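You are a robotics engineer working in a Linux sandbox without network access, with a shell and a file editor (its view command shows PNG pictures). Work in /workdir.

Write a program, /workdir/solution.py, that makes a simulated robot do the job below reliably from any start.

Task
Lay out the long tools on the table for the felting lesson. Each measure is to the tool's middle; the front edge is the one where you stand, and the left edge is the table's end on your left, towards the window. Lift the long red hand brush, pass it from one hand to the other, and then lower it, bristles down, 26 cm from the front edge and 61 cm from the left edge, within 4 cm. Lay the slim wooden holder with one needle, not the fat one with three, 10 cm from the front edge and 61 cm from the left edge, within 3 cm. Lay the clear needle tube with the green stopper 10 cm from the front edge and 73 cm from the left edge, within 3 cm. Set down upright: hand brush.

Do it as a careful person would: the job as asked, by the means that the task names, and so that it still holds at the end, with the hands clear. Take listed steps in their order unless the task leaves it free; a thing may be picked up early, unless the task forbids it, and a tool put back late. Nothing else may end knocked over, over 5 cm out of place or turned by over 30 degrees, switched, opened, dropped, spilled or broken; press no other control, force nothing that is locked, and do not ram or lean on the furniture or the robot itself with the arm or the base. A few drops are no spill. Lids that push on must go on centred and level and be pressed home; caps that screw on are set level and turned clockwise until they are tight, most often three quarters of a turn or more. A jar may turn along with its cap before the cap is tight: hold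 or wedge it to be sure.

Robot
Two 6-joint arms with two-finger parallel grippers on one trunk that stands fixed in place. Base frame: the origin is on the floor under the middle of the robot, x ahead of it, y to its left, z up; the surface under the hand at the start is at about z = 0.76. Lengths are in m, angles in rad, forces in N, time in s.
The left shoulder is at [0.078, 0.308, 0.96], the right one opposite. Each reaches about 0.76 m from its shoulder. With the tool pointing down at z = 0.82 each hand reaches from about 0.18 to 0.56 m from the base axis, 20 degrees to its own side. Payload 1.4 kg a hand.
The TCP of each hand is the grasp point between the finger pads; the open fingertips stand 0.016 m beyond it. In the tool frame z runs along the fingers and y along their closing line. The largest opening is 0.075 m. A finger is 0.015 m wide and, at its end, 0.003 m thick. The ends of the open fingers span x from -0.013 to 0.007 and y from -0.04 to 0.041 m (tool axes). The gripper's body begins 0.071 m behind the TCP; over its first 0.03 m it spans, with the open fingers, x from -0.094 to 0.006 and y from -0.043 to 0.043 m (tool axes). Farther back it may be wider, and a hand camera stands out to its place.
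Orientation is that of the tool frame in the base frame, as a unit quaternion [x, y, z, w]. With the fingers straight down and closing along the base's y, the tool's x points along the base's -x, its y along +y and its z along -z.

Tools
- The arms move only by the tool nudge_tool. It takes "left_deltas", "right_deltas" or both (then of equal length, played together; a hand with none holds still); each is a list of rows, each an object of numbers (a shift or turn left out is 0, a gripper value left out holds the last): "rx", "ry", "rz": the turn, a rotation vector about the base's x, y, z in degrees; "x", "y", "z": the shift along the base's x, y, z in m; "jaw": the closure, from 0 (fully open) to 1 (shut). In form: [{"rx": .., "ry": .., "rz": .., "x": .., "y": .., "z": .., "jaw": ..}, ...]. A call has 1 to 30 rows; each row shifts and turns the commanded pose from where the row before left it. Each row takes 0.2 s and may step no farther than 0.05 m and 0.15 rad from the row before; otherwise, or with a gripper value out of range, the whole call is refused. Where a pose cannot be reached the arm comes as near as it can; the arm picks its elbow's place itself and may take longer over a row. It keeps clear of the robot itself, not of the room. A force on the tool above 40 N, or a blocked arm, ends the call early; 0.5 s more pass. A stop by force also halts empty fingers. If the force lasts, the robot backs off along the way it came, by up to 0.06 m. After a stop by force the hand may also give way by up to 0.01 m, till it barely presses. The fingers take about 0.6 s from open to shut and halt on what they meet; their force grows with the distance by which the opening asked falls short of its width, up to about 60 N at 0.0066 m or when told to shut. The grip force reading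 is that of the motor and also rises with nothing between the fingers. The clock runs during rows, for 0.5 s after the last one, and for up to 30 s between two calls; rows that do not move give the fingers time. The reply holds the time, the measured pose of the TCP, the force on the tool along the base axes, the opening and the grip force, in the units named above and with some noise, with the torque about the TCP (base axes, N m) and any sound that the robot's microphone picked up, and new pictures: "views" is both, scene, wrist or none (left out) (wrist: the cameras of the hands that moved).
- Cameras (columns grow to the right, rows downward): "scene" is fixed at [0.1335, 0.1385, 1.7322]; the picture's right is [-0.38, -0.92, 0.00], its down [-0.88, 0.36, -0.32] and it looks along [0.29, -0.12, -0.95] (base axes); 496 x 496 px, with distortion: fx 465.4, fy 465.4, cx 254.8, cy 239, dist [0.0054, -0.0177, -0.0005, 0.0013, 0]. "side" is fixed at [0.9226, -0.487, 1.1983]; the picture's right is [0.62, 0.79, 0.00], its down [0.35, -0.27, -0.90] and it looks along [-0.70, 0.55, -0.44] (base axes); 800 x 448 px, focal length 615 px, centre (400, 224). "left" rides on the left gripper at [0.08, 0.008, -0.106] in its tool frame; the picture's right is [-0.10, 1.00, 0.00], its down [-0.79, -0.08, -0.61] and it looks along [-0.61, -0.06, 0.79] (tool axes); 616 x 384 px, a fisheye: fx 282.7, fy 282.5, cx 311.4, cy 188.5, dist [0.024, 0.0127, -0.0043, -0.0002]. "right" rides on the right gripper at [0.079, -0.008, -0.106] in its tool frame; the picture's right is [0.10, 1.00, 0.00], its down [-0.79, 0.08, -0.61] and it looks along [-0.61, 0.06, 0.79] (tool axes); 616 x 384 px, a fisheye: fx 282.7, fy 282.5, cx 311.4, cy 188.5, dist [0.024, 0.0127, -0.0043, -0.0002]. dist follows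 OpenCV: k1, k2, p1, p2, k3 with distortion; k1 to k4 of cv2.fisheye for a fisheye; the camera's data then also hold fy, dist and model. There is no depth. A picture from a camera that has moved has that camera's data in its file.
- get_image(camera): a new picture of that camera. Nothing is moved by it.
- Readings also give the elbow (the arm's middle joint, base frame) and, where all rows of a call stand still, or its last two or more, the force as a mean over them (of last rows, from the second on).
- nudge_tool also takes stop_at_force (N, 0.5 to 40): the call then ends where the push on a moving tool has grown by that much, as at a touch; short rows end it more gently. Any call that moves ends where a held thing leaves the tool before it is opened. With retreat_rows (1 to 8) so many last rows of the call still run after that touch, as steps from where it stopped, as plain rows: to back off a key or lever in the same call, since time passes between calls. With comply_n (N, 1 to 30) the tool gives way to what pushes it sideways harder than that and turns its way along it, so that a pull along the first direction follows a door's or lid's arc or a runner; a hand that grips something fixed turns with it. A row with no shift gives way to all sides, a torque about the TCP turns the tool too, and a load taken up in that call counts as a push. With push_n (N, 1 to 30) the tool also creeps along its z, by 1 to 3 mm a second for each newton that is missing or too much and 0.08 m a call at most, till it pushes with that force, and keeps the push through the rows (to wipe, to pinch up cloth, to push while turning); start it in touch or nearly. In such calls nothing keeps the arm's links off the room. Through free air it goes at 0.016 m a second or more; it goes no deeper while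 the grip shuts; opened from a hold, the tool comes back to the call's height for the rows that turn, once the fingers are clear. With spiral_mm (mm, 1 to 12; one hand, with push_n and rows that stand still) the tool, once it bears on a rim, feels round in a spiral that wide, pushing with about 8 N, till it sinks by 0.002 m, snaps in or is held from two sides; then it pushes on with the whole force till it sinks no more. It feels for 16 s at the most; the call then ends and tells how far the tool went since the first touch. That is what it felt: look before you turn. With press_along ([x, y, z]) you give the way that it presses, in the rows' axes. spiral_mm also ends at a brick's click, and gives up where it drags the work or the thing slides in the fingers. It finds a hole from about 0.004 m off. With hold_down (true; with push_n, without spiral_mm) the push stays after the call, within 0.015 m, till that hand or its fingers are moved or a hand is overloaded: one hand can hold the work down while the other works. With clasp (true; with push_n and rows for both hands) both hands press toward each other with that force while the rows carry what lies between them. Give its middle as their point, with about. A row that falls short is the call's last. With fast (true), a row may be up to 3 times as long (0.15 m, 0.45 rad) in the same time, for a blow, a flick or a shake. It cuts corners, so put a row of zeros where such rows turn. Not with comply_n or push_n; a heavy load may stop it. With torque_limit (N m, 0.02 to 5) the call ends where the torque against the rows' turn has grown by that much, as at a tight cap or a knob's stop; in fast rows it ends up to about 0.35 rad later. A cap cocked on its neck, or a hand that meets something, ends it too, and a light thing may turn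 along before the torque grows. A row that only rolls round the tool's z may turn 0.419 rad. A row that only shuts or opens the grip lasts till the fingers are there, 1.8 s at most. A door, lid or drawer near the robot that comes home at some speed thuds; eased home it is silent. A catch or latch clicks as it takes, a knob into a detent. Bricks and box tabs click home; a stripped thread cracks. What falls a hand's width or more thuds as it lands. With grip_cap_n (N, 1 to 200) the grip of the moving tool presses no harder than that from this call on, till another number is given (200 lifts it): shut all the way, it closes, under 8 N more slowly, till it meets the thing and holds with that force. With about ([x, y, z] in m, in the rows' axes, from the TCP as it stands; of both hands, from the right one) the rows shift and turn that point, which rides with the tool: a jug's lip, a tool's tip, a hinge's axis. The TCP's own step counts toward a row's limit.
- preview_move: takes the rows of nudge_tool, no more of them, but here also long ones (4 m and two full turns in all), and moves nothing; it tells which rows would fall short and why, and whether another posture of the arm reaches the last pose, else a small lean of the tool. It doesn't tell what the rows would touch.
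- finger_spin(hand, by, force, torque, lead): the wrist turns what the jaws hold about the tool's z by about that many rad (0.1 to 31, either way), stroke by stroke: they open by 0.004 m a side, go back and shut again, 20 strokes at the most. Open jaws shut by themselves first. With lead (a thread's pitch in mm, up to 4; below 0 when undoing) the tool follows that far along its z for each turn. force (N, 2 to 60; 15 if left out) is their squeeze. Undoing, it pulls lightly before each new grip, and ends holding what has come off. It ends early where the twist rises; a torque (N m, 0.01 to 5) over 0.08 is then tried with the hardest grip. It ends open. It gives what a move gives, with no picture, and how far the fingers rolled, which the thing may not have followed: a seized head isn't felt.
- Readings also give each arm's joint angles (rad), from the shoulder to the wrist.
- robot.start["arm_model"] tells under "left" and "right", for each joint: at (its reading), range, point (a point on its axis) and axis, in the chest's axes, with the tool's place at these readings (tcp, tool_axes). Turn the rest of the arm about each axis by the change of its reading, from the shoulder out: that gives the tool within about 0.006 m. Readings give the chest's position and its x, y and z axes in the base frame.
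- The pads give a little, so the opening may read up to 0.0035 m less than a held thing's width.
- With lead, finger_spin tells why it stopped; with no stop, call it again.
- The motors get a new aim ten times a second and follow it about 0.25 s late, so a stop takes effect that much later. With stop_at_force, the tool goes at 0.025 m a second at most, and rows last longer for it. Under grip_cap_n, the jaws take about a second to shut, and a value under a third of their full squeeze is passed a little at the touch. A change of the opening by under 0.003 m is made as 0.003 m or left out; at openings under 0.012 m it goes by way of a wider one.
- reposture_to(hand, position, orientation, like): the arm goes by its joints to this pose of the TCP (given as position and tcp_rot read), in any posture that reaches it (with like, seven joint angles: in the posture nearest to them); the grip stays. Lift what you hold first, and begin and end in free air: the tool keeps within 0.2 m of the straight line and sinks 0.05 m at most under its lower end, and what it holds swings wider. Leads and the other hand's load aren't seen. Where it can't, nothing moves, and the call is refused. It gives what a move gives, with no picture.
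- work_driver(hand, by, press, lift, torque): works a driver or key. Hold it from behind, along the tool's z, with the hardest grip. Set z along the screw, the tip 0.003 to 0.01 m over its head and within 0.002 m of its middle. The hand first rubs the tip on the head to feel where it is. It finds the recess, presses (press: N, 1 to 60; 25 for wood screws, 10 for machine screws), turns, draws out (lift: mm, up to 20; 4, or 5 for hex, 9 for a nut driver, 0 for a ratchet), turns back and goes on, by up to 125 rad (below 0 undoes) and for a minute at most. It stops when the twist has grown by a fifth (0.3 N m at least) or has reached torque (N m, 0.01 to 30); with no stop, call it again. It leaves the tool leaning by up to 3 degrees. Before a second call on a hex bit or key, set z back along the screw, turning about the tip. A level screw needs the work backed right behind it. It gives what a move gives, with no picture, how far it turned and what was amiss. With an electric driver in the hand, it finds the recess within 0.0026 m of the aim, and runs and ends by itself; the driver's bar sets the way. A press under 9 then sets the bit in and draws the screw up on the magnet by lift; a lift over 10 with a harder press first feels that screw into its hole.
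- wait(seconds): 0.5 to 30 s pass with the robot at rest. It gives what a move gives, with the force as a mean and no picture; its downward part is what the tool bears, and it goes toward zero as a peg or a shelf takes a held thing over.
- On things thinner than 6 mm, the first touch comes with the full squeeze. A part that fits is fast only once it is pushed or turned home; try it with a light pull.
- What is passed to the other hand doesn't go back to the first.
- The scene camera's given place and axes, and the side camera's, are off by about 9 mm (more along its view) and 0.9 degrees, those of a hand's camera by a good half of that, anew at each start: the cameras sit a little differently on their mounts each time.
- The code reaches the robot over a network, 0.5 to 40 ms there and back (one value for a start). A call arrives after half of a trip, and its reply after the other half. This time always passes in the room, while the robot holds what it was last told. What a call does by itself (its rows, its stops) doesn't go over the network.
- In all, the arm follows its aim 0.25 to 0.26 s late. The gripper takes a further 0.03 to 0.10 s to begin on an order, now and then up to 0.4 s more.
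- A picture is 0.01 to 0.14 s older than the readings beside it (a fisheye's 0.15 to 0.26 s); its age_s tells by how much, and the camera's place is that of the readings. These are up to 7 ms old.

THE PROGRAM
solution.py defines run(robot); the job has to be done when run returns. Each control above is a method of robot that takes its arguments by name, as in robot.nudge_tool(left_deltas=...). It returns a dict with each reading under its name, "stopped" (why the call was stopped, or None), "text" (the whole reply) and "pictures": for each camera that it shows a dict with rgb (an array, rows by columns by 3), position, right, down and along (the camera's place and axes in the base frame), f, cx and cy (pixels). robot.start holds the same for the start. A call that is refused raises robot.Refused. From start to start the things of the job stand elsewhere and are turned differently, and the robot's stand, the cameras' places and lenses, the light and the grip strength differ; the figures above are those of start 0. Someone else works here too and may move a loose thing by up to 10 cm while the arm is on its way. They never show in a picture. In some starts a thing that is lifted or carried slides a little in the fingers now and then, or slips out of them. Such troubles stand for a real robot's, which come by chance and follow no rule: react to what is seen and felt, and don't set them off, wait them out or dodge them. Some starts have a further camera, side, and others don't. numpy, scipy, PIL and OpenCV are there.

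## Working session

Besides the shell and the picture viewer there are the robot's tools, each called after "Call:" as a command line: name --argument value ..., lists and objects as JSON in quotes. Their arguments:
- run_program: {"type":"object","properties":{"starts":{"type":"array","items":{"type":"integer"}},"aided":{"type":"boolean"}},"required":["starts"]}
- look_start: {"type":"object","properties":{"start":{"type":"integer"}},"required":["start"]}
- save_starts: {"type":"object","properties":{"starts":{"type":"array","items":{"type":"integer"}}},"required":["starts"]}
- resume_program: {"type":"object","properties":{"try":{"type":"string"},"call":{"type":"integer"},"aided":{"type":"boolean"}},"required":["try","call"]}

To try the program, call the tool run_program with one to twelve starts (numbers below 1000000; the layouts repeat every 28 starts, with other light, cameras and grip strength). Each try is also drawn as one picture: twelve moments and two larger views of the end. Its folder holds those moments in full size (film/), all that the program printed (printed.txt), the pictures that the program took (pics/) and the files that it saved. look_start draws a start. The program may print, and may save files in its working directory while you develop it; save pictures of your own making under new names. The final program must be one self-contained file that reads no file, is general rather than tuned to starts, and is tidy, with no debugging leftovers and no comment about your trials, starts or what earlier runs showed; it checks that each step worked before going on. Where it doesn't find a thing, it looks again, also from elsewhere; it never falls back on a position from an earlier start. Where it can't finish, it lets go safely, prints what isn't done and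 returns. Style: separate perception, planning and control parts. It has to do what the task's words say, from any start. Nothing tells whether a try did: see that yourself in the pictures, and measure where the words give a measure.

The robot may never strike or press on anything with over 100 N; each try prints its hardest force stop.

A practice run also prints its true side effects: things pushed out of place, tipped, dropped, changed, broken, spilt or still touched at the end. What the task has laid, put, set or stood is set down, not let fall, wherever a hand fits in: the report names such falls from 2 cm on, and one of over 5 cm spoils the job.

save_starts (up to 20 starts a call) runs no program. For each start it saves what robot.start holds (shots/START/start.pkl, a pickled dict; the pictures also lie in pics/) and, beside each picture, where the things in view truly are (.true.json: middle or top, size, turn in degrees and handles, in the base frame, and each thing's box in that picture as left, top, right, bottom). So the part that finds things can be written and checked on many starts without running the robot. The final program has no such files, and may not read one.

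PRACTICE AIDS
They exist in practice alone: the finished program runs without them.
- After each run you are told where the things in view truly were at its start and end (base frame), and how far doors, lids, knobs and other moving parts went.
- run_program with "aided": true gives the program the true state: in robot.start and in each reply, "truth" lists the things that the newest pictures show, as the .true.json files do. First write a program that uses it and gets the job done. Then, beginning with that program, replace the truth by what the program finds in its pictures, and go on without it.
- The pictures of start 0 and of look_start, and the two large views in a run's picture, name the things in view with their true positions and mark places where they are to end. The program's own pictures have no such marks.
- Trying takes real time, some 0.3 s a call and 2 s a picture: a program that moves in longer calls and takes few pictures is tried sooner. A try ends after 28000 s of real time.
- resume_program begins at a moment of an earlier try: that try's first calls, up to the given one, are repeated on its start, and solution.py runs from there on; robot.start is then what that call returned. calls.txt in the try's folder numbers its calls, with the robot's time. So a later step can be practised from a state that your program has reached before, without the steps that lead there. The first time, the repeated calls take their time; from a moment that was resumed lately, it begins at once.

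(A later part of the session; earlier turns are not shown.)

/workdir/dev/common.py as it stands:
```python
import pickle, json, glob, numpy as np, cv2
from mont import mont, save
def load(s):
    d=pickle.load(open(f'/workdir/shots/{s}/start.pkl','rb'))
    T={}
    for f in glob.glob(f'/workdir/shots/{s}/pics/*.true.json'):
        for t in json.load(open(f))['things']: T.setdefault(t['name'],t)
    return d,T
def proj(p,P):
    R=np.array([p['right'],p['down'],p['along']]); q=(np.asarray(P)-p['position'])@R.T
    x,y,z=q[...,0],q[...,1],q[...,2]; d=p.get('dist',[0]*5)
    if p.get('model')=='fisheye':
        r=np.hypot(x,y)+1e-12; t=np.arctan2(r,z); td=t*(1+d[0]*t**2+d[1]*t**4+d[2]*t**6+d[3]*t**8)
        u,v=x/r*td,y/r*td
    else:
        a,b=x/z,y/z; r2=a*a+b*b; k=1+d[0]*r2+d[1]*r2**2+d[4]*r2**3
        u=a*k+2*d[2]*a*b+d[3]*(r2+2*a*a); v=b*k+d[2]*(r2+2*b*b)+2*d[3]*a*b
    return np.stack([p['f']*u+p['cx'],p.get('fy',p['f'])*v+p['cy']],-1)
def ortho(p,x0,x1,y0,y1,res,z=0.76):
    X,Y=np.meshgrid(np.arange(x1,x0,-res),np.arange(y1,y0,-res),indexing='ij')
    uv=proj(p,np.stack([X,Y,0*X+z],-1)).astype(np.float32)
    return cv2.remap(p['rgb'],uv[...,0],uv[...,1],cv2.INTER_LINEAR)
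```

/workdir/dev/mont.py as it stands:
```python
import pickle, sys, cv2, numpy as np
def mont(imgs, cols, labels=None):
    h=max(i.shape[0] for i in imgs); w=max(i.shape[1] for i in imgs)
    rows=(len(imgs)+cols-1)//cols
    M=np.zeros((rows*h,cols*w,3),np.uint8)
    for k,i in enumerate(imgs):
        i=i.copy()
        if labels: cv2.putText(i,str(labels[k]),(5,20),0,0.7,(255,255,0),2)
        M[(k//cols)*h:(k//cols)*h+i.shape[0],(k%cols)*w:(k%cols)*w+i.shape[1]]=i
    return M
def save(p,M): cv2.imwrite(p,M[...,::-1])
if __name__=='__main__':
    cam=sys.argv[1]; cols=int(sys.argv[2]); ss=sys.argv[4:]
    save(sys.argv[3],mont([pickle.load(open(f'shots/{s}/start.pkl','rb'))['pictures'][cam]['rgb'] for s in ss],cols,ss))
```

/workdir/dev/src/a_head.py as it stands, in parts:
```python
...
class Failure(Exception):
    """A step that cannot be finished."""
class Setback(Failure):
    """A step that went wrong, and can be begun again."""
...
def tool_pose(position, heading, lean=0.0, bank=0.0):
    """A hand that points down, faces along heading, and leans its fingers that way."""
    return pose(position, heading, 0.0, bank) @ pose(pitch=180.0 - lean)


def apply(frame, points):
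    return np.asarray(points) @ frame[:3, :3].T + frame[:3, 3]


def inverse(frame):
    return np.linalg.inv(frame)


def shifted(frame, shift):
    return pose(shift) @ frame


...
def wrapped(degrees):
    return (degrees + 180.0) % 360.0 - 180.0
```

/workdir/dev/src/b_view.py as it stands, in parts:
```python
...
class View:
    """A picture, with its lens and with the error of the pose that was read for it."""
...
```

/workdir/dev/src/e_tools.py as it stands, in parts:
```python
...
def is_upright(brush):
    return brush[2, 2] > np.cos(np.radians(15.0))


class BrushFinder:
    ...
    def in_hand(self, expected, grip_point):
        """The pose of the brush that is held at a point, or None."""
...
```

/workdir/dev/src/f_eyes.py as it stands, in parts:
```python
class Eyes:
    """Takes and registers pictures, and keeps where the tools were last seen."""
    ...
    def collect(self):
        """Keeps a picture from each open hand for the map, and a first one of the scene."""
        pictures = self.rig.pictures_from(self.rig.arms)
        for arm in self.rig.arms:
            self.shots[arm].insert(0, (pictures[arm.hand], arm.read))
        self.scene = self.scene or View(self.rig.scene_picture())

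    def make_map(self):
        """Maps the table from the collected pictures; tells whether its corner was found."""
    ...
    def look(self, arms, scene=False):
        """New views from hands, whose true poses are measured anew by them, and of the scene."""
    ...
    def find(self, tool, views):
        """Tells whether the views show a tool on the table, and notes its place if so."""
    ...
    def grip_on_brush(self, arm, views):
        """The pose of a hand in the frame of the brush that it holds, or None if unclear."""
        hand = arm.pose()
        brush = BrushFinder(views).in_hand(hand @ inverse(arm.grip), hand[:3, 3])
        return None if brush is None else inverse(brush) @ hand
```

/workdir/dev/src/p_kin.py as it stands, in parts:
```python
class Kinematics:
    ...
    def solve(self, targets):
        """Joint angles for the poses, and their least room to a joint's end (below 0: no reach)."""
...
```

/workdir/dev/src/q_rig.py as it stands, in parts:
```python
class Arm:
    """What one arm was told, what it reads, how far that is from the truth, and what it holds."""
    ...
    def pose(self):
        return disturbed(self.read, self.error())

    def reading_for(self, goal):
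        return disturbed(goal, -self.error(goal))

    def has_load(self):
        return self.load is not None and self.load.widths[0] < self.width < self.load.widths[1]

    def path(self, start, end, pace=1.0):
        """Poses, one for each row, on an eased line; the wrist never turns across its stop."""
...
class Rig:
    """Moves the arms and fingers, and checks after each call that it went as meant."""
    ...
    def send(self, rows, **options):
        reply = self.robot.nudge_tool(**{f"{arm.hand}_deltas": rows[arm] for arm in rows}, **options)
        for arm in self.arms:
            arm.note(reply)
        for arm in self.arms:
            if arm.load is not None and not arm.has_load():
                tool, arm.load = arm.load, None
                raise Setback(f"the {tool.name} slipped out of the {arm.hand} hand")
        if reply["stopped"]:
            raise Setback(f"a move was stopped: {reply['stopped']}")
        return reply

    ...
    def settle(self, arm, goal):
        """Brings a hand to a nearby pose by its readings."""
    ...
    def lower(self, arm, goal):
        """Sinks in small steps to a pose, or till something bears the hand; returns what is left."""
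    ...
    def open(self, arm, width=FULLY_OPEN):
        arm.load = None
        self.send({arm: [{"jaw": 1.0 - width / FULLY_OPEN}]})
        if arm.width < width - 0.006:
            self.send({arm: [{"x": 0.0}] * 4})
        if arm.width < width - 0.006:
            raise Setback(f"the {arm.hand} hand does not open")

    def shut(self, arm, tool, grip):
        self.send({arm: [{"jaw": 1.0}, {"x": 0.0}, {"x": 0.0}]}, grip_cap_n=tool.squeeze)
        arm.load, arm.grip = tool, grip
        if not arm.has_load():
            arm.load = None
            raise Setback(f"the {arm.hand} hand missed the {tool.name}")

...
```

```bash
cd /workdir/dev && cat > src/k_plan.py <<'EOF'

# ======================================================================================
# Planning
# ======================================================================================

STAND_OFFS = (0.09, 0.045)  # how far back from a grip the hand stops to look
TRANSIT_Z = TABLE_Z + 0.15
HIGH_LIFT, LOW_LIFT = 0.10, 0.04
IMPOSSIBLE = 1000.0

# Pairs of poses (left, right) from which the hands overlook the table. They rest at the first.
STANDS = (
    (tool_pose((0.27, 0.46, 1.0), 0.0, 2.0), tool_pose((0.27, -0.40, 1.0), 0.0, 2.0)),
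    (tool_pose((0.39, 0.54, 1.0), 0.0, 10.0), tool_pose((0.41, -0.22, 1.0), 0.0, 10.0)),
    (tool_pose((0.36, 0.22, 1.02), 0.0, 12.0), tool_pose((0.28, -0.06, 1.0), 0.0, 5.0)),
    (tool_pose((0.36, 0.42, 0.98), 45.0, 12.0), tool_pose((0.36, -0.34, 0.98), 60.0, 12.0)),
    (tool_pose((0.36, 0.16, 0.98), -60.0, 12.0), tool_pose((0.36, -0.20, 0.98), -45.0, 12.0)),
)


def lattice(low, high, step=0.015):
    """Points that fill a box."""
    axes = [np.linspace(a, b, int((b - a) / step) + 2) for a, b in zip(low, high)]
    return np.stack(np.meshgrid(*axes), -1).reshape(-1, 3)


# The gripper's body and its camera, in the tool frame.
HAND_BODY = np.vstack([lattice((-0.094, -0.045, -0.10), (0.006, 0.045, -0.071), 0.025),
                       lattice((0.02, -0.025, -0.13), (0.10, 0.025, -0.09), 0.025)])


def opening_for(tool):
    return 2 * tool.radius + 0.027


def fingers(tool):
    """Points on the fingers, opened to take a tool, in the tool frame."""
    half = opening_for(tool) / 2
    return np.vstack([lattice((-0.008, y - 0.002, -0.02), (0.007, y + 0.002, 0.016)) for y in (-half, half)])


def backed(hand, distance):
    return hand @ pose((0.0, 0.0, -distance))


def transit(start, end):
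    """A route between two poses of a hand that stays above everything on the table."""
    distance, angle = gap(start, end)
    if distance < 0.06 and angle < 20.0:
        return [end]
    rise, drop = (shifted(frame, max(TRANSIT_Z - frame[2, 3], 0.0) * UP) for frame in (start, end))
    return [rise] * int(start[2, 3] < TRANSIT_Z - 0.01) + [drop] * int(end[2, 3] < TRANSIT_Z - 0.01) + [end]


class Options:
    """Poses to choose from, each with the cost of choosing it."""

    def __init__(self, pairs):
        self.poses, self.costs = map(np.array, zip(*pairs))

    def __add__(self, other):
        return Options([*zip(self.poses, self.costs), *zip(other.poses, other.costs)])


def head_grips(leans):
    """Grips on the flat sides of the brush's head, facing the handle."""
    return Options((tool_pose((0.075, 0.0, 0.053), 180.0, lean), abs(lean - 22.0) / 15.0) for lean in leans)


def handle_grips(leans, headings=(0.0,), rolls=(0.0,)):
    """Grips on the brush's handle, from any side of it."""
    return Options((pose((-0.055, 0.0, 0.062), roll=roll) @ tool_pose((0.0, 0.0, 0.002), heading, lean),
                    abs(lean - 22.0) / 15.0 + heading / 180.0)
                   for lean, heading, roll in itertools.product(leans, headings, rolls))


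def grips_on(tool, place):
    """The ways in which one hand can take a tool, as poses of the hand in the tool's frame."""
    if tool is not BRUSH:
        return Options(
            (tool_pose((slide, 0.0, 0.016 * np.cos(lean) + 0.007 * np.sin(lean) - tool.radius),
                       heading, np.degrees(lean)), 3.0 * lean + 100.0 * abs(slide + 0.003))
            for lean, heading, slide in itertools.product(np.radians([10, 17, 24, 31, 38]), (0.0, 180.0),
                                                          (-0.003, -0.022, 0.016)))
    if is_upright(place):
        return head_grips((10, 20, 28, 36)) + handle_grips((10, 20, 28, 36))
    topmost = np.degrees(np.arctan2(-place[2, 1], place[2, 2]))
    grips = handle_grips((0, 15, 30), (0.0, 180.0), topmost + np.array([-25.0, -15.0, 0.0, 15.0, 25.0]))
    grips.poses = grips.poses @ pose((0.0, 0.0, -0.004))
    return grips


@dataclass
class Handover:
    giver: "Arm"
    giver_grip: np.ndarray
    meeting: np.ndarray
    taker: "Arm"
    taker_grip: np.ndarray


class Planner:
    """Chooses hands, grips and places: within the arms' reach, and clear of the other tools."""

    def __init__(self, corner, places):
        self.corner, self.places = corner, places

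    def on_table(self, from_front, from_left, heading=0.0, height=0.0):
        return self.corner @ pose((from_front, -from_left, height), heading)

    def miss(self, tool):
        """How far a tool is from its spot, as a share of what is allowed."""
        off = self.places[tool][:2, 3] - self.on_table(*tool.spot)[:2, 3]
        return np.linalg.norm(off) / tool.tolerance

    def rests_at_spot(self, tool):
        """The brush is best laid along the front edge; the thin tools side by side, pointing away."""
        front, left = tool.spot
        headings = np.arange(-180.0, 180.0, 10.0)
        skews = {BRUSH: 1.5 * (np.abs(headings) - 90.0), HOLDER: headings,
                 TUBE: 90.0 - np.abs(np.abs(headings) - 90.0)}[tool]
        height = 0.0 if tool is BRUSH else tool.radius
        return Options((self.on_table(front - short, left, heading, height),
                        min((skew / 30.0) ** 2, 5.0 + abs(skew) / 30.0) + 400.0 * short)
                       for (heading, skew), short in itertools.product(zip(headings, skews), (0.0, 0.01)))

    def interim_rests(self):
        """Places where the brush can wait for a new grip: upright if possible, else on its side."""
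        return Options((self.on_table(0.17, left, heading) @ rest, cost)
                       for left, heading, (rest, cost) in itertools.product(
                           (0.52, 0.62), range(0, 360, 30), zip(BRUSH_RESTS, (40.0, 200.0, 200.0))))

    def clearance(self, tool, points):
        """The least distance of each set of points from the tools other than this one."""
        distances = [other.distance(place, points).min(-1)
                     for other, place in self.places.items() if other is not tool]
        return np.min(distances + [np.ones(points.shape[:-2])], axis=0)

    def holding_costs(self, arm, tool, places, grips, lift=0.0):
        """The cost of each grip (columns) at each place (rows), coming, going and lifting too."""
        hands = places.poses[:, None] @ grips.poses[None]
        parts = np.vstack([HAND_BODY, fingers(tool)])
        points = np.einsum("pgij,nj->pgni", hands[..., :3, :3], parts) + hands[..., None, :3, 3]
        heights = points[..., 2] - TABLE_Z
        usable = ((heights[..., :len(HAND_BODY)].min(-1) > 0.018) & (heights.min(-1) > -0.004)
                  & (hands[..., 2, 2] < -0.3) & (np.abs(hands[..., 2, 1]) < 0.95))
        stations = [arm.reading_for(station) for hand in hands[usable]
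                    for station in (hand, backed(hand, STAND_OFFS[0]), shifted(hand, lift * UP))]
        room = np.full(usable.shape, -1.0)
        if stations:
            room[usable] = arm.kinematics.room(stations).reshape(-1, 3).min(1)
        bulk = np.array([apply(place, lattice(*tool.box)) for place in places.poses])
        clearance = np.minimum(self.clearance(tool, points), self.clearance(tool, bulk)[:, None])
        return (np.where(room > 0.0, 6.0 * np.maximum(1.0 - room / 0.3, 0.0) ** 2, IMPOSSIBLE)
                + 20.0 * np.maximum(1.0 - clearance / 0.02, 0.0) ** 2
                + 3.0 * hands[..., 2, 1] ** 2 + places.costs[:, None])

    def moving_costs(self, arm, tool, starts, grips, ends):
        """The cost of each grip (columns) for taking a tool from each start (rows) to its best end."""
        lift = HIGH_LIFT if tool is BRUSH else LOW_LIFT
        return (self.holding_costs(arm, tool, starts, grips, lift) + grips.costs
                + self.holding_costs(arm, tool, ends, grips, lift).min(0))

    def plan_move(self, arms, tool, rests):
        """The hand and the grip with which to take a tool to one of the rests."""
        here, grips = Options([(self.places[tool], 0.0)]), grips_on(tool, self.places[tool])
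        costs = np.array([self.moving_costs(arm, tool, here, grips, rests)[0] for arm in arms])
        arm, grip = np.unravel_index(np.argmin(costs), costs.shape)
        if costs.min() >= IMPOSSIBLE:
            raise Failure(f"the {tool.name} is out of reach")
        return arms[arm], grips.poses[grip]

    def plan_rest(self, arm, rests):
        """The rest that is best for what a hand holds, with the grip as it is now."""
        lift = HIGH_LIFT if arm.load is BRUSH else LOW_LIFT
        costs = self.holding_costs(arm, arm.load, rests, Options([(arm.grip, 0.0)]), lift)[:, 0]
        if costs.min() >= IMPOSSIBLE:
            raise Setback(f"the {arm.load.name} cannot be set down with this grip")
        return rests.poses[np.argmin(costs)]

    def plan_handover(self, pairs):
        """The best way to take the standing brush to its spot by way of a giver and a taker."""
        here, rests = Options([(self.places[BRUSH], 0.0)]), self.rests_at_spot(BRUSH)
        ends = head_grips((22, 29, 36)), handle_grips((22, 29, 36))
        best, least = None, IMPOSSIBLE
        for (giver, taker), end in itertools.product(pairs, (0, 1)):
            given, taken = ends[end], ends[1 - end]
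            along = giver.side * (90.0, -90.0)[end]
            meetings = Options(
                (self.on_table(front, left, along + skew, HIGH_LIFT), 40.0 * (0.18 - front) + abs(skew) / 15.0)
                for front, left, skew in itertools.product((0.18, 0.14, 0.10), (0.56, 0.61, 0.66), (0, -15, 15)))
            giving = (self.holding_costs(giver, BRUSH, meetings, given) + given.costs
                      + self.holding_costs(giver, BRUSH, here, given, HIGH_LIFT))
            taking = (self.holding_costs(taker, BRUSH, meetings, taken) + taken.costs
                      + self.holding_costs(taker, BRUSH, rests, taken, HIGH_LIFT).min(0))
            costs = giving.min(1) + taking.min(1) - meetings.costs
            row = np.argmin(costs)
            if costs[row] < least:
                best, least = Handover(giver, given.poses[giving[row].argmin()], meetings.poses[row],
                                       taker, taken.poses[taking[row].argmin()]), costs[row]
        return best

    def plan_lift(self, arm, rest):
        """How high a tool is carried to a rest: low, unless it is the brush or has to cross one."""
        if arm.load is BRUSH:
            return HIGH_LIFT
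        parts = np.vstack([HAND_BODY, apply(inverse(arm.grip), lattice(*arm.load.box))])
        hands = arm.path(*(shifted(hand, LOW_LIFT * UP) for hand in (arm.pose(), rest @ arm.grip)))
        swept = np.array([apply(hand, parts) for hand in hands])
        return LOW_LIFT if self.clearance(arm.load, swept).min() > 0.015 else HIGH_LIFT
EOF
cat > src/s_job.py <<'EOF'

# ======================================================================================
# The job
# ======================================================================================

ATTEMPTS = 9
AIMED_MISS, ACCEPTED_MISS = 0.35, 0.7  # shares of a tool's tolerance


class Job:
    """The steps of the task, each followed by a check and begun again if it went wrong."""

    def __init__(self, robot):
        self.rig = Rig(robot)
        self.eyes = Eyes(self.rig)
        self.planner = None
        self.giver = None  # the hand that first lifted the brush
        self.taker = None  # the hand that it was passed to; no other takes it after that
        self.undone = list(TOOLS)

    def do(self):
        self.survey()
        for _ in range(3):
            for tool in list(self.undone):
                self.see_to(tool)
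                self.undone.remove(tool)
            self.inspect()
            if not self.undone:
                return
        raise Failure("the tools do not stay in their places")

    def survey(self):
        """Maps the table, measures its edges and finds the tools."""
        for count, stand in enumerate(STANDS, 1):
            self.take_stand(stand)
            self.eyes.collect()
            if count >= 3 and self.eyes.make_map():
                break
        else:
            raise Failure("the table's edges are not to be seen")
        self.planner = Planner(self.eyes.corner, self.eyes.places)
        self.locate(TOOLS)

    def inspect(self):
        """Looks at all tools with the hands clear, and notes those that are not in place."""
        self.take_stand(STANDS[0])
        self.locate(TOOLS)
        self.undone = [tool for tool in TOOLS if not self.is_laid(tool, ACCEPTED_MISS)]

    def is_laid(self, tool, miss):
        ready = tool is not BRUSH or (self.taker is not None and is_upright(self.eyes.places[BRUSH]))
        return ready and self.planner.miss(tool) < miss

    def see_to(self, tool):
        """Moves a tool till it is seen to be in its place."""
        moves = 0
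        for _ in range(ATTEMPTS):
            try:
                self.locate([tool])
                if self.is_laid(tool, AIMED_MISS if moves < 2 else ACCEPTED_MISS):
                    return
                self.move_brush() if tool is BRUSH else self.move(tool, self.rig.arms)
                moves += 1
            except Setback as setback:
                print(f"Trying again: {setback}.")
                self.let_go()
        raise Failure(f"the {tool.name} could not be laid")

    def locate(self, tools):
        """Looks for tools from where the hands are, and then from one stand after another."""
        for stand in (None, *STANDS[::-1]):
            if stand is not None:
                self.take_stand(stand)
            views = self.eyes.look(self.rig.arms, scene=True)
            tools = [tool for tool in tools if not self.eyes.find(tool, views)]
            if not tools:
                return
        raise Failure(f"the {tools[0].name} is not to be seen")

    def move_brush(self):
        """Lifts, passes and lowers the brush; after a mishap, first stands it up within reach."""
        if self.taker is not None:
            return self.move(BRUSH, [self.taker])
        givers = self.rig.arms if self.giver is None else [self.giver]
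        pairs = [(giver, self.rig.other(giver)) for giver in givers]
        plan = self.planner.plan_handover(pairs) if is_upright(self.eyes.places[BRUSH]) else None
        if plan is None:
            return self.move(BRUSH, givers)
        self.pick_up(plan.giver, BRUSH, plan.giver_grip)
        self.hand_over(plan)
        self.set_down(plan.taker)

    def move(self, tool, arms):
        arm, grip = self.planner.plan_move(arms, tool, self.rests_for(tool))
        self.pick_up(arm, tool, grip)
        self.set_down(arm)

    def rests_for(self, tool):
        if tool is not BRUSH:
            return self.planner.rests_at_spot(tool)
        interim = self.planner.interim_rests()
        return interim if self.taker is None else self.planner.rests_at_spot(tool) + interim

    def pick_up(self, arm, tool, grip):
        """Comes down on a tool in stages, looking at each, and shuts the fingers on it."""
        self.park(self.rig.other(arm))
        for stand_off in STAND_OFFS:
            self.aim(arm, tool, grip, stand_off)
        place = self.eyes.places[tool]
        self.rig.open(arm, opening_for(tool))
        if self.rig.lower(arm, place @ grip) > 0.008:
            raise Setback(f"the fingers do not get down beside the {tool.name}")
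        taken = grip.copy()
        off = (inverse(place) @ arm.pose())[:3, 3] - grip[:3, 3]
        taken[:3, 3] += off - (off @ grip[:3, 1]) * grip[:3, 1]
        self.rig.shut(arm, tool, taken)
        if tool is BRUSH and self.giver is None:
            self.giver = arm

    def aim(self, arm, tool, grip, stand_off):
        """Brings a hand in line with a grip, by what its own camera shows."""
        for _ in range(3):
            before = self.eyes.places[tool]
            self.rig.move({arm: transit(arm.pose(), backed(before @ grip, stand_off))})
            if not self.eyes.find(tool, self.eyes.look([arm])):
                raise Setback(f"the {tool.name} is not where it was seen")
            distance, angle = gap(before, self.eyes.places[tool])
            if distance > 0.03 or angle > 20.0:
                raise Setback(f"the {tool.name} has moved")
            distance, angle = gap(arm.pose(), backed(self.eyes.places[tool] @ grip, stand_off))
            if distance < 0.015 and angle < 6.0:
                return

    def hand_over(self, plan):
        """Lifts the brush to where the hands meet, and opens the first once the second holds it."""
        giver, taker = plan.giver, plan.taker
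        self.rig.move({giver: [shifted(giver.pose(), HIGH_LIFT * UP), plan.meeting @ giver.grip]})
        for stand_off in STAND_OFFS:
            goal = backed(giver.load_pose() @ plan.taker_grip, stand_off)
            self.rig.move({taker: [goal]})
            self.check_grip(giver, self.rig.arms)
        self.rig.settle(taker, giver.load_pose() @ plan.taker_grip)
        self.rig.shut(taker, BRUSH, plan.taker_grip)
        self.taker = taker
        self.rig.open(giver)
        self.rig.move({giver: [backed(giver.pose(), STAND_OFFS[0])]})
        self.check_grip(taker, self.rig.arms)
        self.park(giver)

    def check_grip(self, arm, lookers):
        """Measures anew how the brush sits in a hand."""
        grip = self.eyes.grip_on_brush(arm, self.eyes.look(lookers, scene=True))
        if grip is not None:
            arm.grip = grip

    def set_down(self, arm):
        """Carries what a hand holds to its rest, lowers it onto the table and lets go of it."""
        tool = arm.load
        rest = self.planner.plan_rest(arm, self.rests_for(tool))
        lift = self.planner.plan_lift(arm, rest)
        over = shifted(rest @ arm.grip, lift * UP)
        rise = shifted(arm.pose(), max(over[2, 3] - arm.pose()[2, 3], 0.0) * UP)
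        self.rig.move({arm: [rise, over, shifted(rest @ arm.grip, 0.03 * UP)]})
        if tool is BRUSH:
            self.check_grip(arm, self.rig.arms)
        else:
            self.eyes.look([arm])
        self.rig.lower(arm, shifted(rest @ arm.grip, -0.004 * UP))
        self.eyes.places[tool] = rest
        self.rig.open(arm, opening_for(tool))
        self.rig.move({arm: [backed(arm.pose(), STAND_OFFS[0])]})
        self.rig.open(arm)

    def take_stand(self, stand):
        self.rig.move({arm: transit(arm.pose(), goal) for arm, goal in zip(self.rig.arms, stand)})

    def park(self, arm):
        goal = STANDS[0][self.rig.arms.index(arm)]
        if gap(arm.pose(), goal)[0] > 0.03:
            self.rig.move({arm: transit(arm.pose(), goal)})

    def let_go(self):
        """Takes the empty hands away; sets down what is still held, and takes that hand away too."""
        for arm in sorted(self.rig.arms, key=lambda arm: arm.load is not None):
            if arm.load is not None:
                self.set_down(arm)
            self.rig.open(arm)
            if arm.pose()[2, 3] < TRANSIT_Z + 0.04:
                self.rig.move({arm: [backed(arm.pose(), 0.06)]})
            self.park(arm)


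def run(robot):
    job = Job(robot)
    try:
        job.do()
        print("Done: all three tools were seen in their places.")
    except (Failure, robot.Refused) as failure:
        print(f"Stopping: {failure}. Not done: {', '.join(tool.name for tool in job.undone)}.")
        job.let_go()
EOF
python - <<'EOF'
p='/workdir/dev/src/q_rig.py'; s=open(p).read()
s=s.replace('''        for arm in self.arms:
            if arm.load is not None and not arm.has_load():
                tool, arm.load = arm.load, None
                raise Setback(f"the {tool.name} slipped out of the {arm.hand} hand")
''','''        for arm in self.arms:
            if arm.load is not None and not arm.load.widths[0] < arm.width < arm.load.widths[1]:
                tool, arm.load = arm.load, None
                if self.other(arm).load is None:
                    raise Setback(f"the {tool.name} is not in the {arm.hand} hand")
''')
s=s.replace('''    def has_load(self):
        return self.load is not None and self.load.widths[0] < self.width < self.load.widths[1]
''','''    def load_pose(self):
        return self.pose() @ inverse(self.grip)
''')
s=s.replace('''        self.send({arm: [{"jaw": 1.0}, {"x": 0.0}, {"x": 0.0}]}, grip_cap_n=tool.squeeze)
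        arm.load, arm.grip = tool, grip
        if not arm.has_load():
            arm.load = None
''','''        arm.load, arm.grip = tool, grip
        self.send({arm: [{"jaw": 1.0}, {"x": 0.0}, {"x": 0.0}]}, grip_cap_n=tool.squeeze)
        if arm.load is None:
''')
open(p,'w').write(s)
p='/workdir/dev/src/f_eyes.py'; s=open(p).read()
s=s.replace("in_hand(hand @ inverse(arm.grip), hand[:3, 3])","in_hand(arm.load_pose(), hand[:3, 3])")
open(p,'w').write(s)
EOF
cat > lib.py <<'EOF'
import glob, time
from common import *
for f in sorted(glob.glob('/workdir/dev/src/*.py')): exec(compile(open(f).read(),f,'exec'))
np.set_printoptions(precision=3,suppress=True,linewidth=200)
def rd(r,h):
    P=pose(r[h+'_position']); P[:3,:3]=Rotation.from_quat(r[h+'_tcp_rot']).as_matrix(); return P
def mkview(r,c): return View(r['pictures'][c], rd(r,c) if c in HANDS else None)
def fmt(e): return f"{np.round(e[:3]*1000,1)} {np.round(np.degrees(e[3:]),1)}"
def top(im): return np.ascontiguousarray(im[::-1,::-1])
def show(P):
    h,b,p=Rotation.from_matrix(P[:3,:3]).as_euler('ZXY',degrees=True); return f"{np.round(P[:3,3],3)} h{h:.0f} l{wrapped(180-p):.0f} b{b:.0f}"
def showobj(P):
    h,p,r=Rotation.from_matrix(P[:3,:3]).as_euler('ZYX',degrees=True); return f"{np.round(P[:3,3],3)} y{h:.1f} p{p:.1f} r{r:.1f}"
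EOF
cat > t14.py <<'EOF'
from lib import *
for s in range(28):
    d,T=load(s); c=T['craft table']['top']; C=pose((c[0]-0.49,c[1]+0.76,0.76))
    b=T['hand brush']; places={BRUSH:pose((*b['centre'][:2],0.76),b['yaw']),HOLDER:pose(T['slim wooden needle holder']['centre'],-90),TUBE:pose(T['spare needle tube']['centre'],0)}
    arms=[Arm(d,h) for h in HANDS]; P=Planner(C,places); t=time.time()
    p=P.plan_handover([arms,arms[::-1]])
    if p is None: print(s,'NONE'); continue
    p.taker.load,p.taker.grip=BRUSH,p.taker_grip; r=P.plan_rest(p.taker,P.rests_at_spot(BRUSH))
    print(s,p.giver.hand,'head' if p.giver_grip[0,3]>0 else 'handle',show(places[BRUSH]@p.giver_grip),'meet',showobj(p.meeting),'rest',show(r@p.taker_grip),round(r[0,3]-C[0,3],3),round(time.time()-t,1))
    places[BRUSH]=r
    for tool in (HOLDER,TUBE):
        t=time.time(); a,g=P.plan_move(arms,tool,P.rests_at_spot(tool)); a.load,a.grip=tool,g; r=P.plan_rest(a,P.rests_at_spot(tool)); a.read=places[tool]@g
        if s<6 or s in(11,26): print('     ',tool.name,a.hand,show(places[tool]@g),'->',show(r@g),showobj(r),P.plan_lift(a,r),round(time.time()-t,1))
        places[tool]=r
for st in STANDS: print([np.round(a.kinematics.room([p]),2) for a,p in zip(arms,st)])
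EOF
python t14.py
```

```text
0 left handle [0.438 0.19  0.824] h-52 l36 b0 meet [0.47 0.   0.86] y-90.0 p0.0 r0.0 rest [ 0.537 -0.074  0.813] h80 l36 b0 0.26 0.7
      slim needle holder right [ 0.38  -0.257  0.777] h-90 l10 b0 -> [0.387 0.    0.777] h-0 l10 b0 [0.39  0.    0.766] y0.0 p0.0 r0.0 0.04 1.6
      needle tube right [ 0.473 -0.25   0.777] h-0 l10 b0 -> [ 0.387 -0.12   0.777] h-0 l10 b0 [ 0.39  -0.12   0.769] y0.0 p0.0 r0.0 0.04 1.6
1 left head [0.451 0.097 0.813] h-89 l36 b0 meet [0.47 0.   0.86] y90.0 p0.0 r0.0 rest [ 0.54  -0.054  0.824] h80 l36 b0 0.26 0.9
      slim needle holder right [ 0.38  -0.257  0.777] h-90 l10 b0 -> [0.387 0.    0.777] h-0 l10 b0 [0.39  0.    0.766] y0.0 p0.0 r0.0 0.04 2.1
      needle tube right [ 0.473 -0.251  0.777] h-0 l10 b0 -> [ 0.387 -0.12   0.777] h-0 l10 b0 [ 0.39  -0.12   0.769] y0.0 p0.0 r0.0 0.04 2.2
2 right head [0.491 0.065 0.813] h-4 l36 b0 meet [0.48 0.   0.86] y-90.0 p0.0 r0.0 rest [0.581 0.102 0.824] h-70 l36 b0 0.26 0.9
      slim needle holder right [ 0.43  -0.207  0.777] h-90 l10 b0 -> [0.437 0.049 0.777] h10 l10 b0 [0.44  0.05  0.766] y10.0 p0.0 r0.0 0.04 2.2
      needle tube right [ 0.523 -0.201  0.777] h-0 l10 b0 -> [ 0.437 -0.07   0.777] h-0 l10 b0 [ 0.44  -0.07   0.769] y0.0 p0.0 r0.0 0.04 2.1
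3 right handle [0.352 0.06  0.824] h69 l29 b0 meet [0.42 0.05 0.86] y90.0 p0.0 r0.0 rest [0.5   0.175 0.813] h-90 l29 b0 0.26 0.9
      slim needle holder left [ 0.33  -0.157  0.777] h-90 l17 b0 -> [0.337 0.1   0.777] h-0 l17 b0 [0.34  0.1   0.766] y0.0 p0.0 r0.0 0.04 2.1
      needle tube right [ 0.423 -0.151  0.777] h-0 l10 b0 -> [ 0.337 -0.02   0.777] h-0 l10 b0 [ 0.34  -0.02   0.769] y0.0 p0.0 r0.0 0.04 2.1
4 right handle [0.442 0.088 0.824] h71 l36 b0 meet [0.48 0.   0.86] y90.0 p0.0 r0.0 rest [0.574 0.12  0.813] h-70 l36 b0 0.26 0.9
      slim needle holder right [ 0.43  -0.207  0.777] h-90 l10 b0 -> [0.437 0.049 0.777] h10 l10 b0 [0.44  0.05  0.766] y10.0 p0.0 r0.0 0.04 2.2
      needle tube right [ 0.523 -0.201  0.777] h-0 l10 b0 -> [ 0.437 -0.07   0.777] h-0 l10 b0 [ 0.44  -0.07   0.769] y0.0 p0.0 r0.0 0.04 2.2
5 right handle [ 0.345 -0.093  0.824] h46 l36 b0 meet [0.47 0.   0.86] y90.0 p0.0 r0.0 rest [0.537 0.074 0.813] h-80 l36 b0 0.26 1.0
      slim needle holder right [ 0.38  -0.257  0.777] h-90 l10 b0 -> [0.387 0.    0.777] h-0 l10 b0 [0.39  0.    0.766] y0.0 p0.0 r0.0 0.04 2.3
      needle tube right [ 0.473 -0.251  0.777] h-0 l10 b0 -> [ 0.387 -0.12   0.777] h-0 l10 b0 [ 0.39  -0.12   0.769] y0.0 p0.0 r0.0 0.04 2.2
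6 left handle [0.421 0.013 0.824] h34 l36 b0 meet [0.47 0.   0.86] y-90.0 p0.0 r0.0 rest [ 0.537 -0.024  0.813] h80 l36 b0 0.26 0.9
7 left handle [0.361 0.306 0.824] h-36 l29 b0 meet [0.42 0.   0.86] y-90.0 p0.0 r0.0 rest [ 0.5   -0.025  0.813] h90 l29 b0 0.26 0.9
8 left head [0.429 0.253 0.813] h-63 l36 b0 meet [0.47 0.   0.86] y90.0 p0.0 r0.0 rest [ 0.531 -0.002  0.824] h70 l36 b0 0.26 1.0
9 right handle [0.498 0.047 0.824] h69 l36 b0 meet [0.47 0.   0.86] y90.0 p0.0 r0.0 rest [0.537 0.074 0.813] h-80 l36 b0 0.26 1.0
10 right handle [0.337 0.076 0.824] h3 l36 b0 meet [0.47 0.05 0.86] y90.0 p0.0 r0.0 rest [0.537 0.174 0.813] h-80 l36 b0 0.26 0.8
11 left handle [0.493 0.25  0.824] h-54 l36 b-0 meet [0.48 0.   0.86] y-90.0 p0.0 r0.0 rest [ 0.574 -0.07   0.813] h70 l36 b0 0.26 1.0
      slim needle holder right [ 0.43  -0.257  0.777] h-90 l10 b0 -> [0.437 0.    0.777] h-0 l10 b0 [0.44  0.    0.766] y0.0 p0.0 r0.0 0.1 2.3
      needle tube right [ 0.523 -0.251  0.777] h-0 l10 b0 -> [ 0.437 -0.12   0.777] h-0 l10 b0 [ 0.44  -0.12   0.769] y0.0 p0.0 r0.0 0.04 2.3
12 left head [0.438 0.282 0.813] h-80 l29 b0 meet [0.44 0.   0.86] y90.0 p0.0 r0.0 rest [0.565 0.008 0.824] h50 l36 b0 0.26 1.0
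13 right handle [0.435 0.092 0.824] h64 l36 b0 meet [0.47 0.   0.86] y90.0 p0.0 r0.0 rest [0.537 0.124 0.813] h-80 l36 b0 0.26 1.0
14 left handle [0.452 0.432 0.824] h-68 l29 b0 meet [0.43 0.05 0.86] y-90.0 p0.0 r0.0 rest [0.524 0.03  0.813] h70 l36 b0 0.26 1.0
15 right head [0.27  0.245 0.813] h55 l36 b0 meet [0.42 0.   0.86] y-90.0 p0.0 r0.0 rest [0.5   0.105 0.824] h-90 l29 b0 0.26 1.0
16 left handle [0.442 0.175 0.824] h-95 l36 b0 meet [0.47 0.   0.86] y-90.0 p0.0 r0.0 rest [ 0.537 -0.024  0.813] h80 l36 b0 0.26 0.9
17 NONE
18 right head [0.433 0.069 0.813] h25 l29 b0 meet [0.44 0.   0.86] y-90.0 p0.0 r0.0 rest [0.581 0.102 0.824] h-70 l36 b0 0.26 0.9
19 left handle [0.418 0.158 0.824] h-68 l36 b0 meet [0.47 0.   0.86] y-90.0 p0.0 r0.0 rest [ 0.537 -0.024  0.813] h80 l36 b0 0.26 0.9
20 left handle [0.342 0.235 0.824] h-4 l29 b0 meet [0.43 0.   0.86] y-90.0 p0.0 r0.0 rest [ 0.537 -0.024  0.813] h80 l36 b0 0.26 0.9
21 left head [0.475 0.186 0.813] h-51 l36 b0 meet [0.47 0.   0.86] y90.0 p0.0 r0.0 rest [ 0.54  -0.054  0.824] h80 l36 b0 0.26 0.9
22 right head [ 0.473 -0.002  0.813] h68 l36 b-0 meet [0.47 0.   0.86] y-90.0 p0.0 r0.0 rest [0.54  0.054 0.824] h-80 l36 b0 0.26 0.9
23 left handle [0.438 0.123 0.824] h37 l36 b0 meet [0.47 0.   0.86] y-90.0 p0.0 r0.0 rest [ 0.537 -0.024  0.813] h80 l36 b0 0.26 0.9
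24 left head [0.382 0.124 0.813] h-34 l36 b0 meet [0.47 0.   0.86] y90.0 p0.0 r0.0 rest [ 0.531 -0.002  0.824] h70 l36 b0 0.26 0.9
25 left head [0.491 0.167 0.813] h-82 l36 b0 meet [0.47 0.   0.86] y90.0 p0.0 r0.0 rest [ 0.531 -0.002  0.824] h70 l36 b0 0.26 1.0
26 right handle [0.425 0.087 0.824] h64 l29 b0 meet [0.42 0.   0.86] y90.0 p0.0 r0.0 rest [0.5   0.075 0.813] h-90 l29 b0 0.26 0.9
      slim needle holder right [ 0.33  -0.257  0.777] h-90 l10 b0 -> [0.337 0.    0.777] h-0 l10 b0 [0.34  0.    0.766] y0.0 p0.0 r0.0 0.04 2.2
      needle tube right [ 0.423 -0.251  0.777] h-0 l10 b0 -> [ 0.337 -0.12   0.777] h-0 l10 b0 [ 0.34  -0.12   0.769] y0.0 p0.0 r0.0 0.04 2.2
27 right head [0.386 0.048 0.813] h93 l29 b-0 meet [0.44 0.   0.86] y-90.0 p0.0 r0.0 rest [0.581 0.102 0.824] h-70 l36 b0 0.26 0.9
[array([0.16]), array([0.17])]
[array([0.09]), array([0.23])]
[array([0.24]), array([0.15])]
[array([0.38]), array([0.28])]
[array([0.36]), array([0.29])]
```

```bash
cd /workdir/dev && cat > t15.py <<'EOF'
from lib import *
d,T=load(0); a=Arm(d,'left'); K=a.kinematics
print(K.limits.T)
for h,l in ((0,10),(-90,22),(-90,36)):
  for z in (0.82,0.86,0.92):
    print('h',h,'l',l,'z',z)
    for r in (0.35,0.40,0.44,0.46,0.48,0.50,0.52):
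        q,room=K.solve([tool_pose((0.06+r,0.3,z),h,l)]); print('   ',r,q[0],room)
EOF
python t15.py
```

```text
[[-2.583 -1.536  0.035 -1.536  0.035 -2.059]
 [ 3.019  2.059  3.054  1.536  3.107  2.059]]
h 0 l 10 z 0.82
    0.35 [-0.     0.458  1.905  0.603  1.571 -0.   ] [0.899]
    0.4 [-0.     0.625  1.637  0.706  1.571 -0.   ] [0.83]
    0.44 [-0.     0.771  1.383  0.813  1.571 -0.   ] [0.723]
    0.46 [-0.     0.853  1.236  0.878  1.571 -0.   ] [0.658]
    0.48 [-0.     0.947  1.063  0.957  1.571 -0.   ] [0.579]
    0.5 [-0.     1.061  0.847  1.059  1.571 -0.   ] [0.477]
    0.52 [-0.     1.244  0.489  1.234  1.571 -0.   ] [0.204]
h 0 l 10 z 0.86
    0.35 [-0.     0.388  1.831  0.748  1.571 -0.   ] [0.787]
    0.4 [-0.     0.567  1.56   0.84   1.571 -0.   ] [0.696]
    0.44 [-0.     0.724  1.3    0.943  1.571 -0.   ] [0.593]
    0.46 [-0.     0.814  1.144  1.009  1.571 -0.   ] [0.526]
    0.48 [-0.     0.918  0.956  1.093  1.571 -0.   ] [0.443]
    0.5 [-0.     1.055  0.7    1.212  1.571 -0.   ] [0.324]
    0.52 [-0.     1.301  0.215  1.437  1.571 -0.   ] [-1.004]
h 0 l 10 z 0.92
    0.35 [-0.     0.322  1.673  0.972  1.571 -0.   ] [0.564]
    0.4 [-0.     0.517  1.394  1.056  1.571 -0.   ] [0.48]
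    0.44 [-0.     0.696  1.108  1.163  1.571 -0.   ] [0.373]
    0.46 [-0.     0.804  0.923  1.24   1.571 -0.   ] [0.296]
    0.48 [-0.     0.947  0.664  1.356  1.571 -0.   ] [0.179]
    0.5 [-0.     1.21   0.152  1.536  1.571 -0.   ] [-1.005]
    0.52 [-0.     0.939  0.435  1.278  1.571 -0.   ] [-1.039]
h -90 l 22 z 0.82
    0.35 [-0.062  0.46   1.9    0.806  1.188 -1.637] [0.422]
    0.4 [-0.054  0.626  1.633  0.905  1.187 -1.629] [0.431]
    0.44 [-0.049  0.772  1.38   1.009  1.187 -1.624] [0.436]
    0.46 [-0.047  0.854  1.232  1.074  1.187 -1.621] [0.438]
    0.48 [-0.045  0.947  1.061  1.152  1.187 -1.619] [0.384]
    0.5 [-0.043  1.062  0.844  1.253  1.187 -1.617] [0.283]
    0.52 [-0.041  1.246  0.484  1.429  1.187 -1.616] [0.107]
h -90 l 22 z 0.86
    0.35 [-0.062  0.391  1.825  0.951  1.188 -1.637] [0.422]
    0.4 [-0.054  0.568  1.556  1.039  1.187 -1.629] [0.431]
    0.44 [-0.049  0.726  1.296  1.14   1.187 -1.624] [0.396]
    0.46 [-0.047  0.815  1.14   1.205  1.187 -1.621] [0.331]
    0.48 [-0.045  0.919  0.952  1.288  1.187 -1.619] [0.248]
    0.5 [-0.043  1.057  0.696  1.407  1.187 -1.617] [0.129]
    0.52 [-0.041  1.307  0.2    1.536  1.187 -1.612] [-1.014]
h -90 l 22 z 0.92
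    0.35 [-0.062  0.325  1.667  1.174  1.188 -1.637] [0.362]
    0.4 [-0.054  0.519  1.389  1.255  1.187 -1.629] [0.281]
    0.44 [-0.049  0.698  1.103  1.36   1.187 -1.624] [0.176]
    0.46 [-0.047  0.806  0.918  1.437  1.187 -1.621] [0.099]
    0.48 [-0.045  0.95   0.658  1.536  1.187 -1.619] [-1.005]
    0.5 [-0.043  1.192  0.181  1.536  1.187 -1.614] [-1.037]
    0.52 [-0.041  1.009  0.435  1.516  1.187 -1.611] [-1.086]
h -90 l 36 z 0.82
    0.35 [-0.176  0.522  1.854  0.893  0.954 -1.787] [0.272]
    0.4 [-0.154  0.682  1.585  0.987  0.951 -1.761] [0.299]
    0.44 [-0.141  0.826  1.327  1.089  0.95  -1.744] [0.316]
    0.46 [-0.134  0.91   1.174  1.155  0.949 -1.737] [0.323]
    0.48 [-0.129  1.006  0.993  1.236  0.948 -1.73 ] [0.3]
    0.5 [-0.124  1.13   0.754  1.347  0.948 -1.724] [0.189]
    0.52 [-0.119  1.377  0.261  1.536  0.948 -1.714] [-1.015]
h -90 l 36 z 0.86
    0.35 [-0.176  0.45   1.785  1.033  0.954 -1.787] [0.272]
    0.4 [-0.154  0.622  1.514  1.117  0.951 -1.761] [0.299]
    0.44 [-0.141  0.778  1.248  1.217  0.95  -1.744] [0.316]
    0.46 [-0.134  0.869  1.086  1.284  0.949 -1.737] [0.252]
    0.48 [-0.129  0.978  0.886  1.371  0.948 -1.73 ] [0.165]
    0.5 [-0.124  1.133  0.589  1.509  0.948 -1.724] [0.027]
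    0.52 [-0.119  1.365  0.132  1.536  0.947 -1.711] [-1.01]
h -90 l 36 z 0.92
    0.35 [-0.176  0.379  1.637  1.252  0.954 -1.787] [0.272]
    0.4 [-0.154  0.569  1.355  1.329  0.951 -1.761] [0.207]
    0.44 [-0.141  0.748  1.061  1.434  0.95  -1.744] [0.102]
    0.46 [-0.134  0.859  0.865  1.514  0.949 -1.737] [0.022]
    0.48 [-0.129  1.018  0.566  1.536  0.948 -1.729] [-1.035]
    0.5 [-0.124  1.234  0.146  1.536  0.947 -1.716] [-1.034]
    0.52 [-0.119  1.085  0.435  1.536  0.947 -1.706] [-1.109]
```

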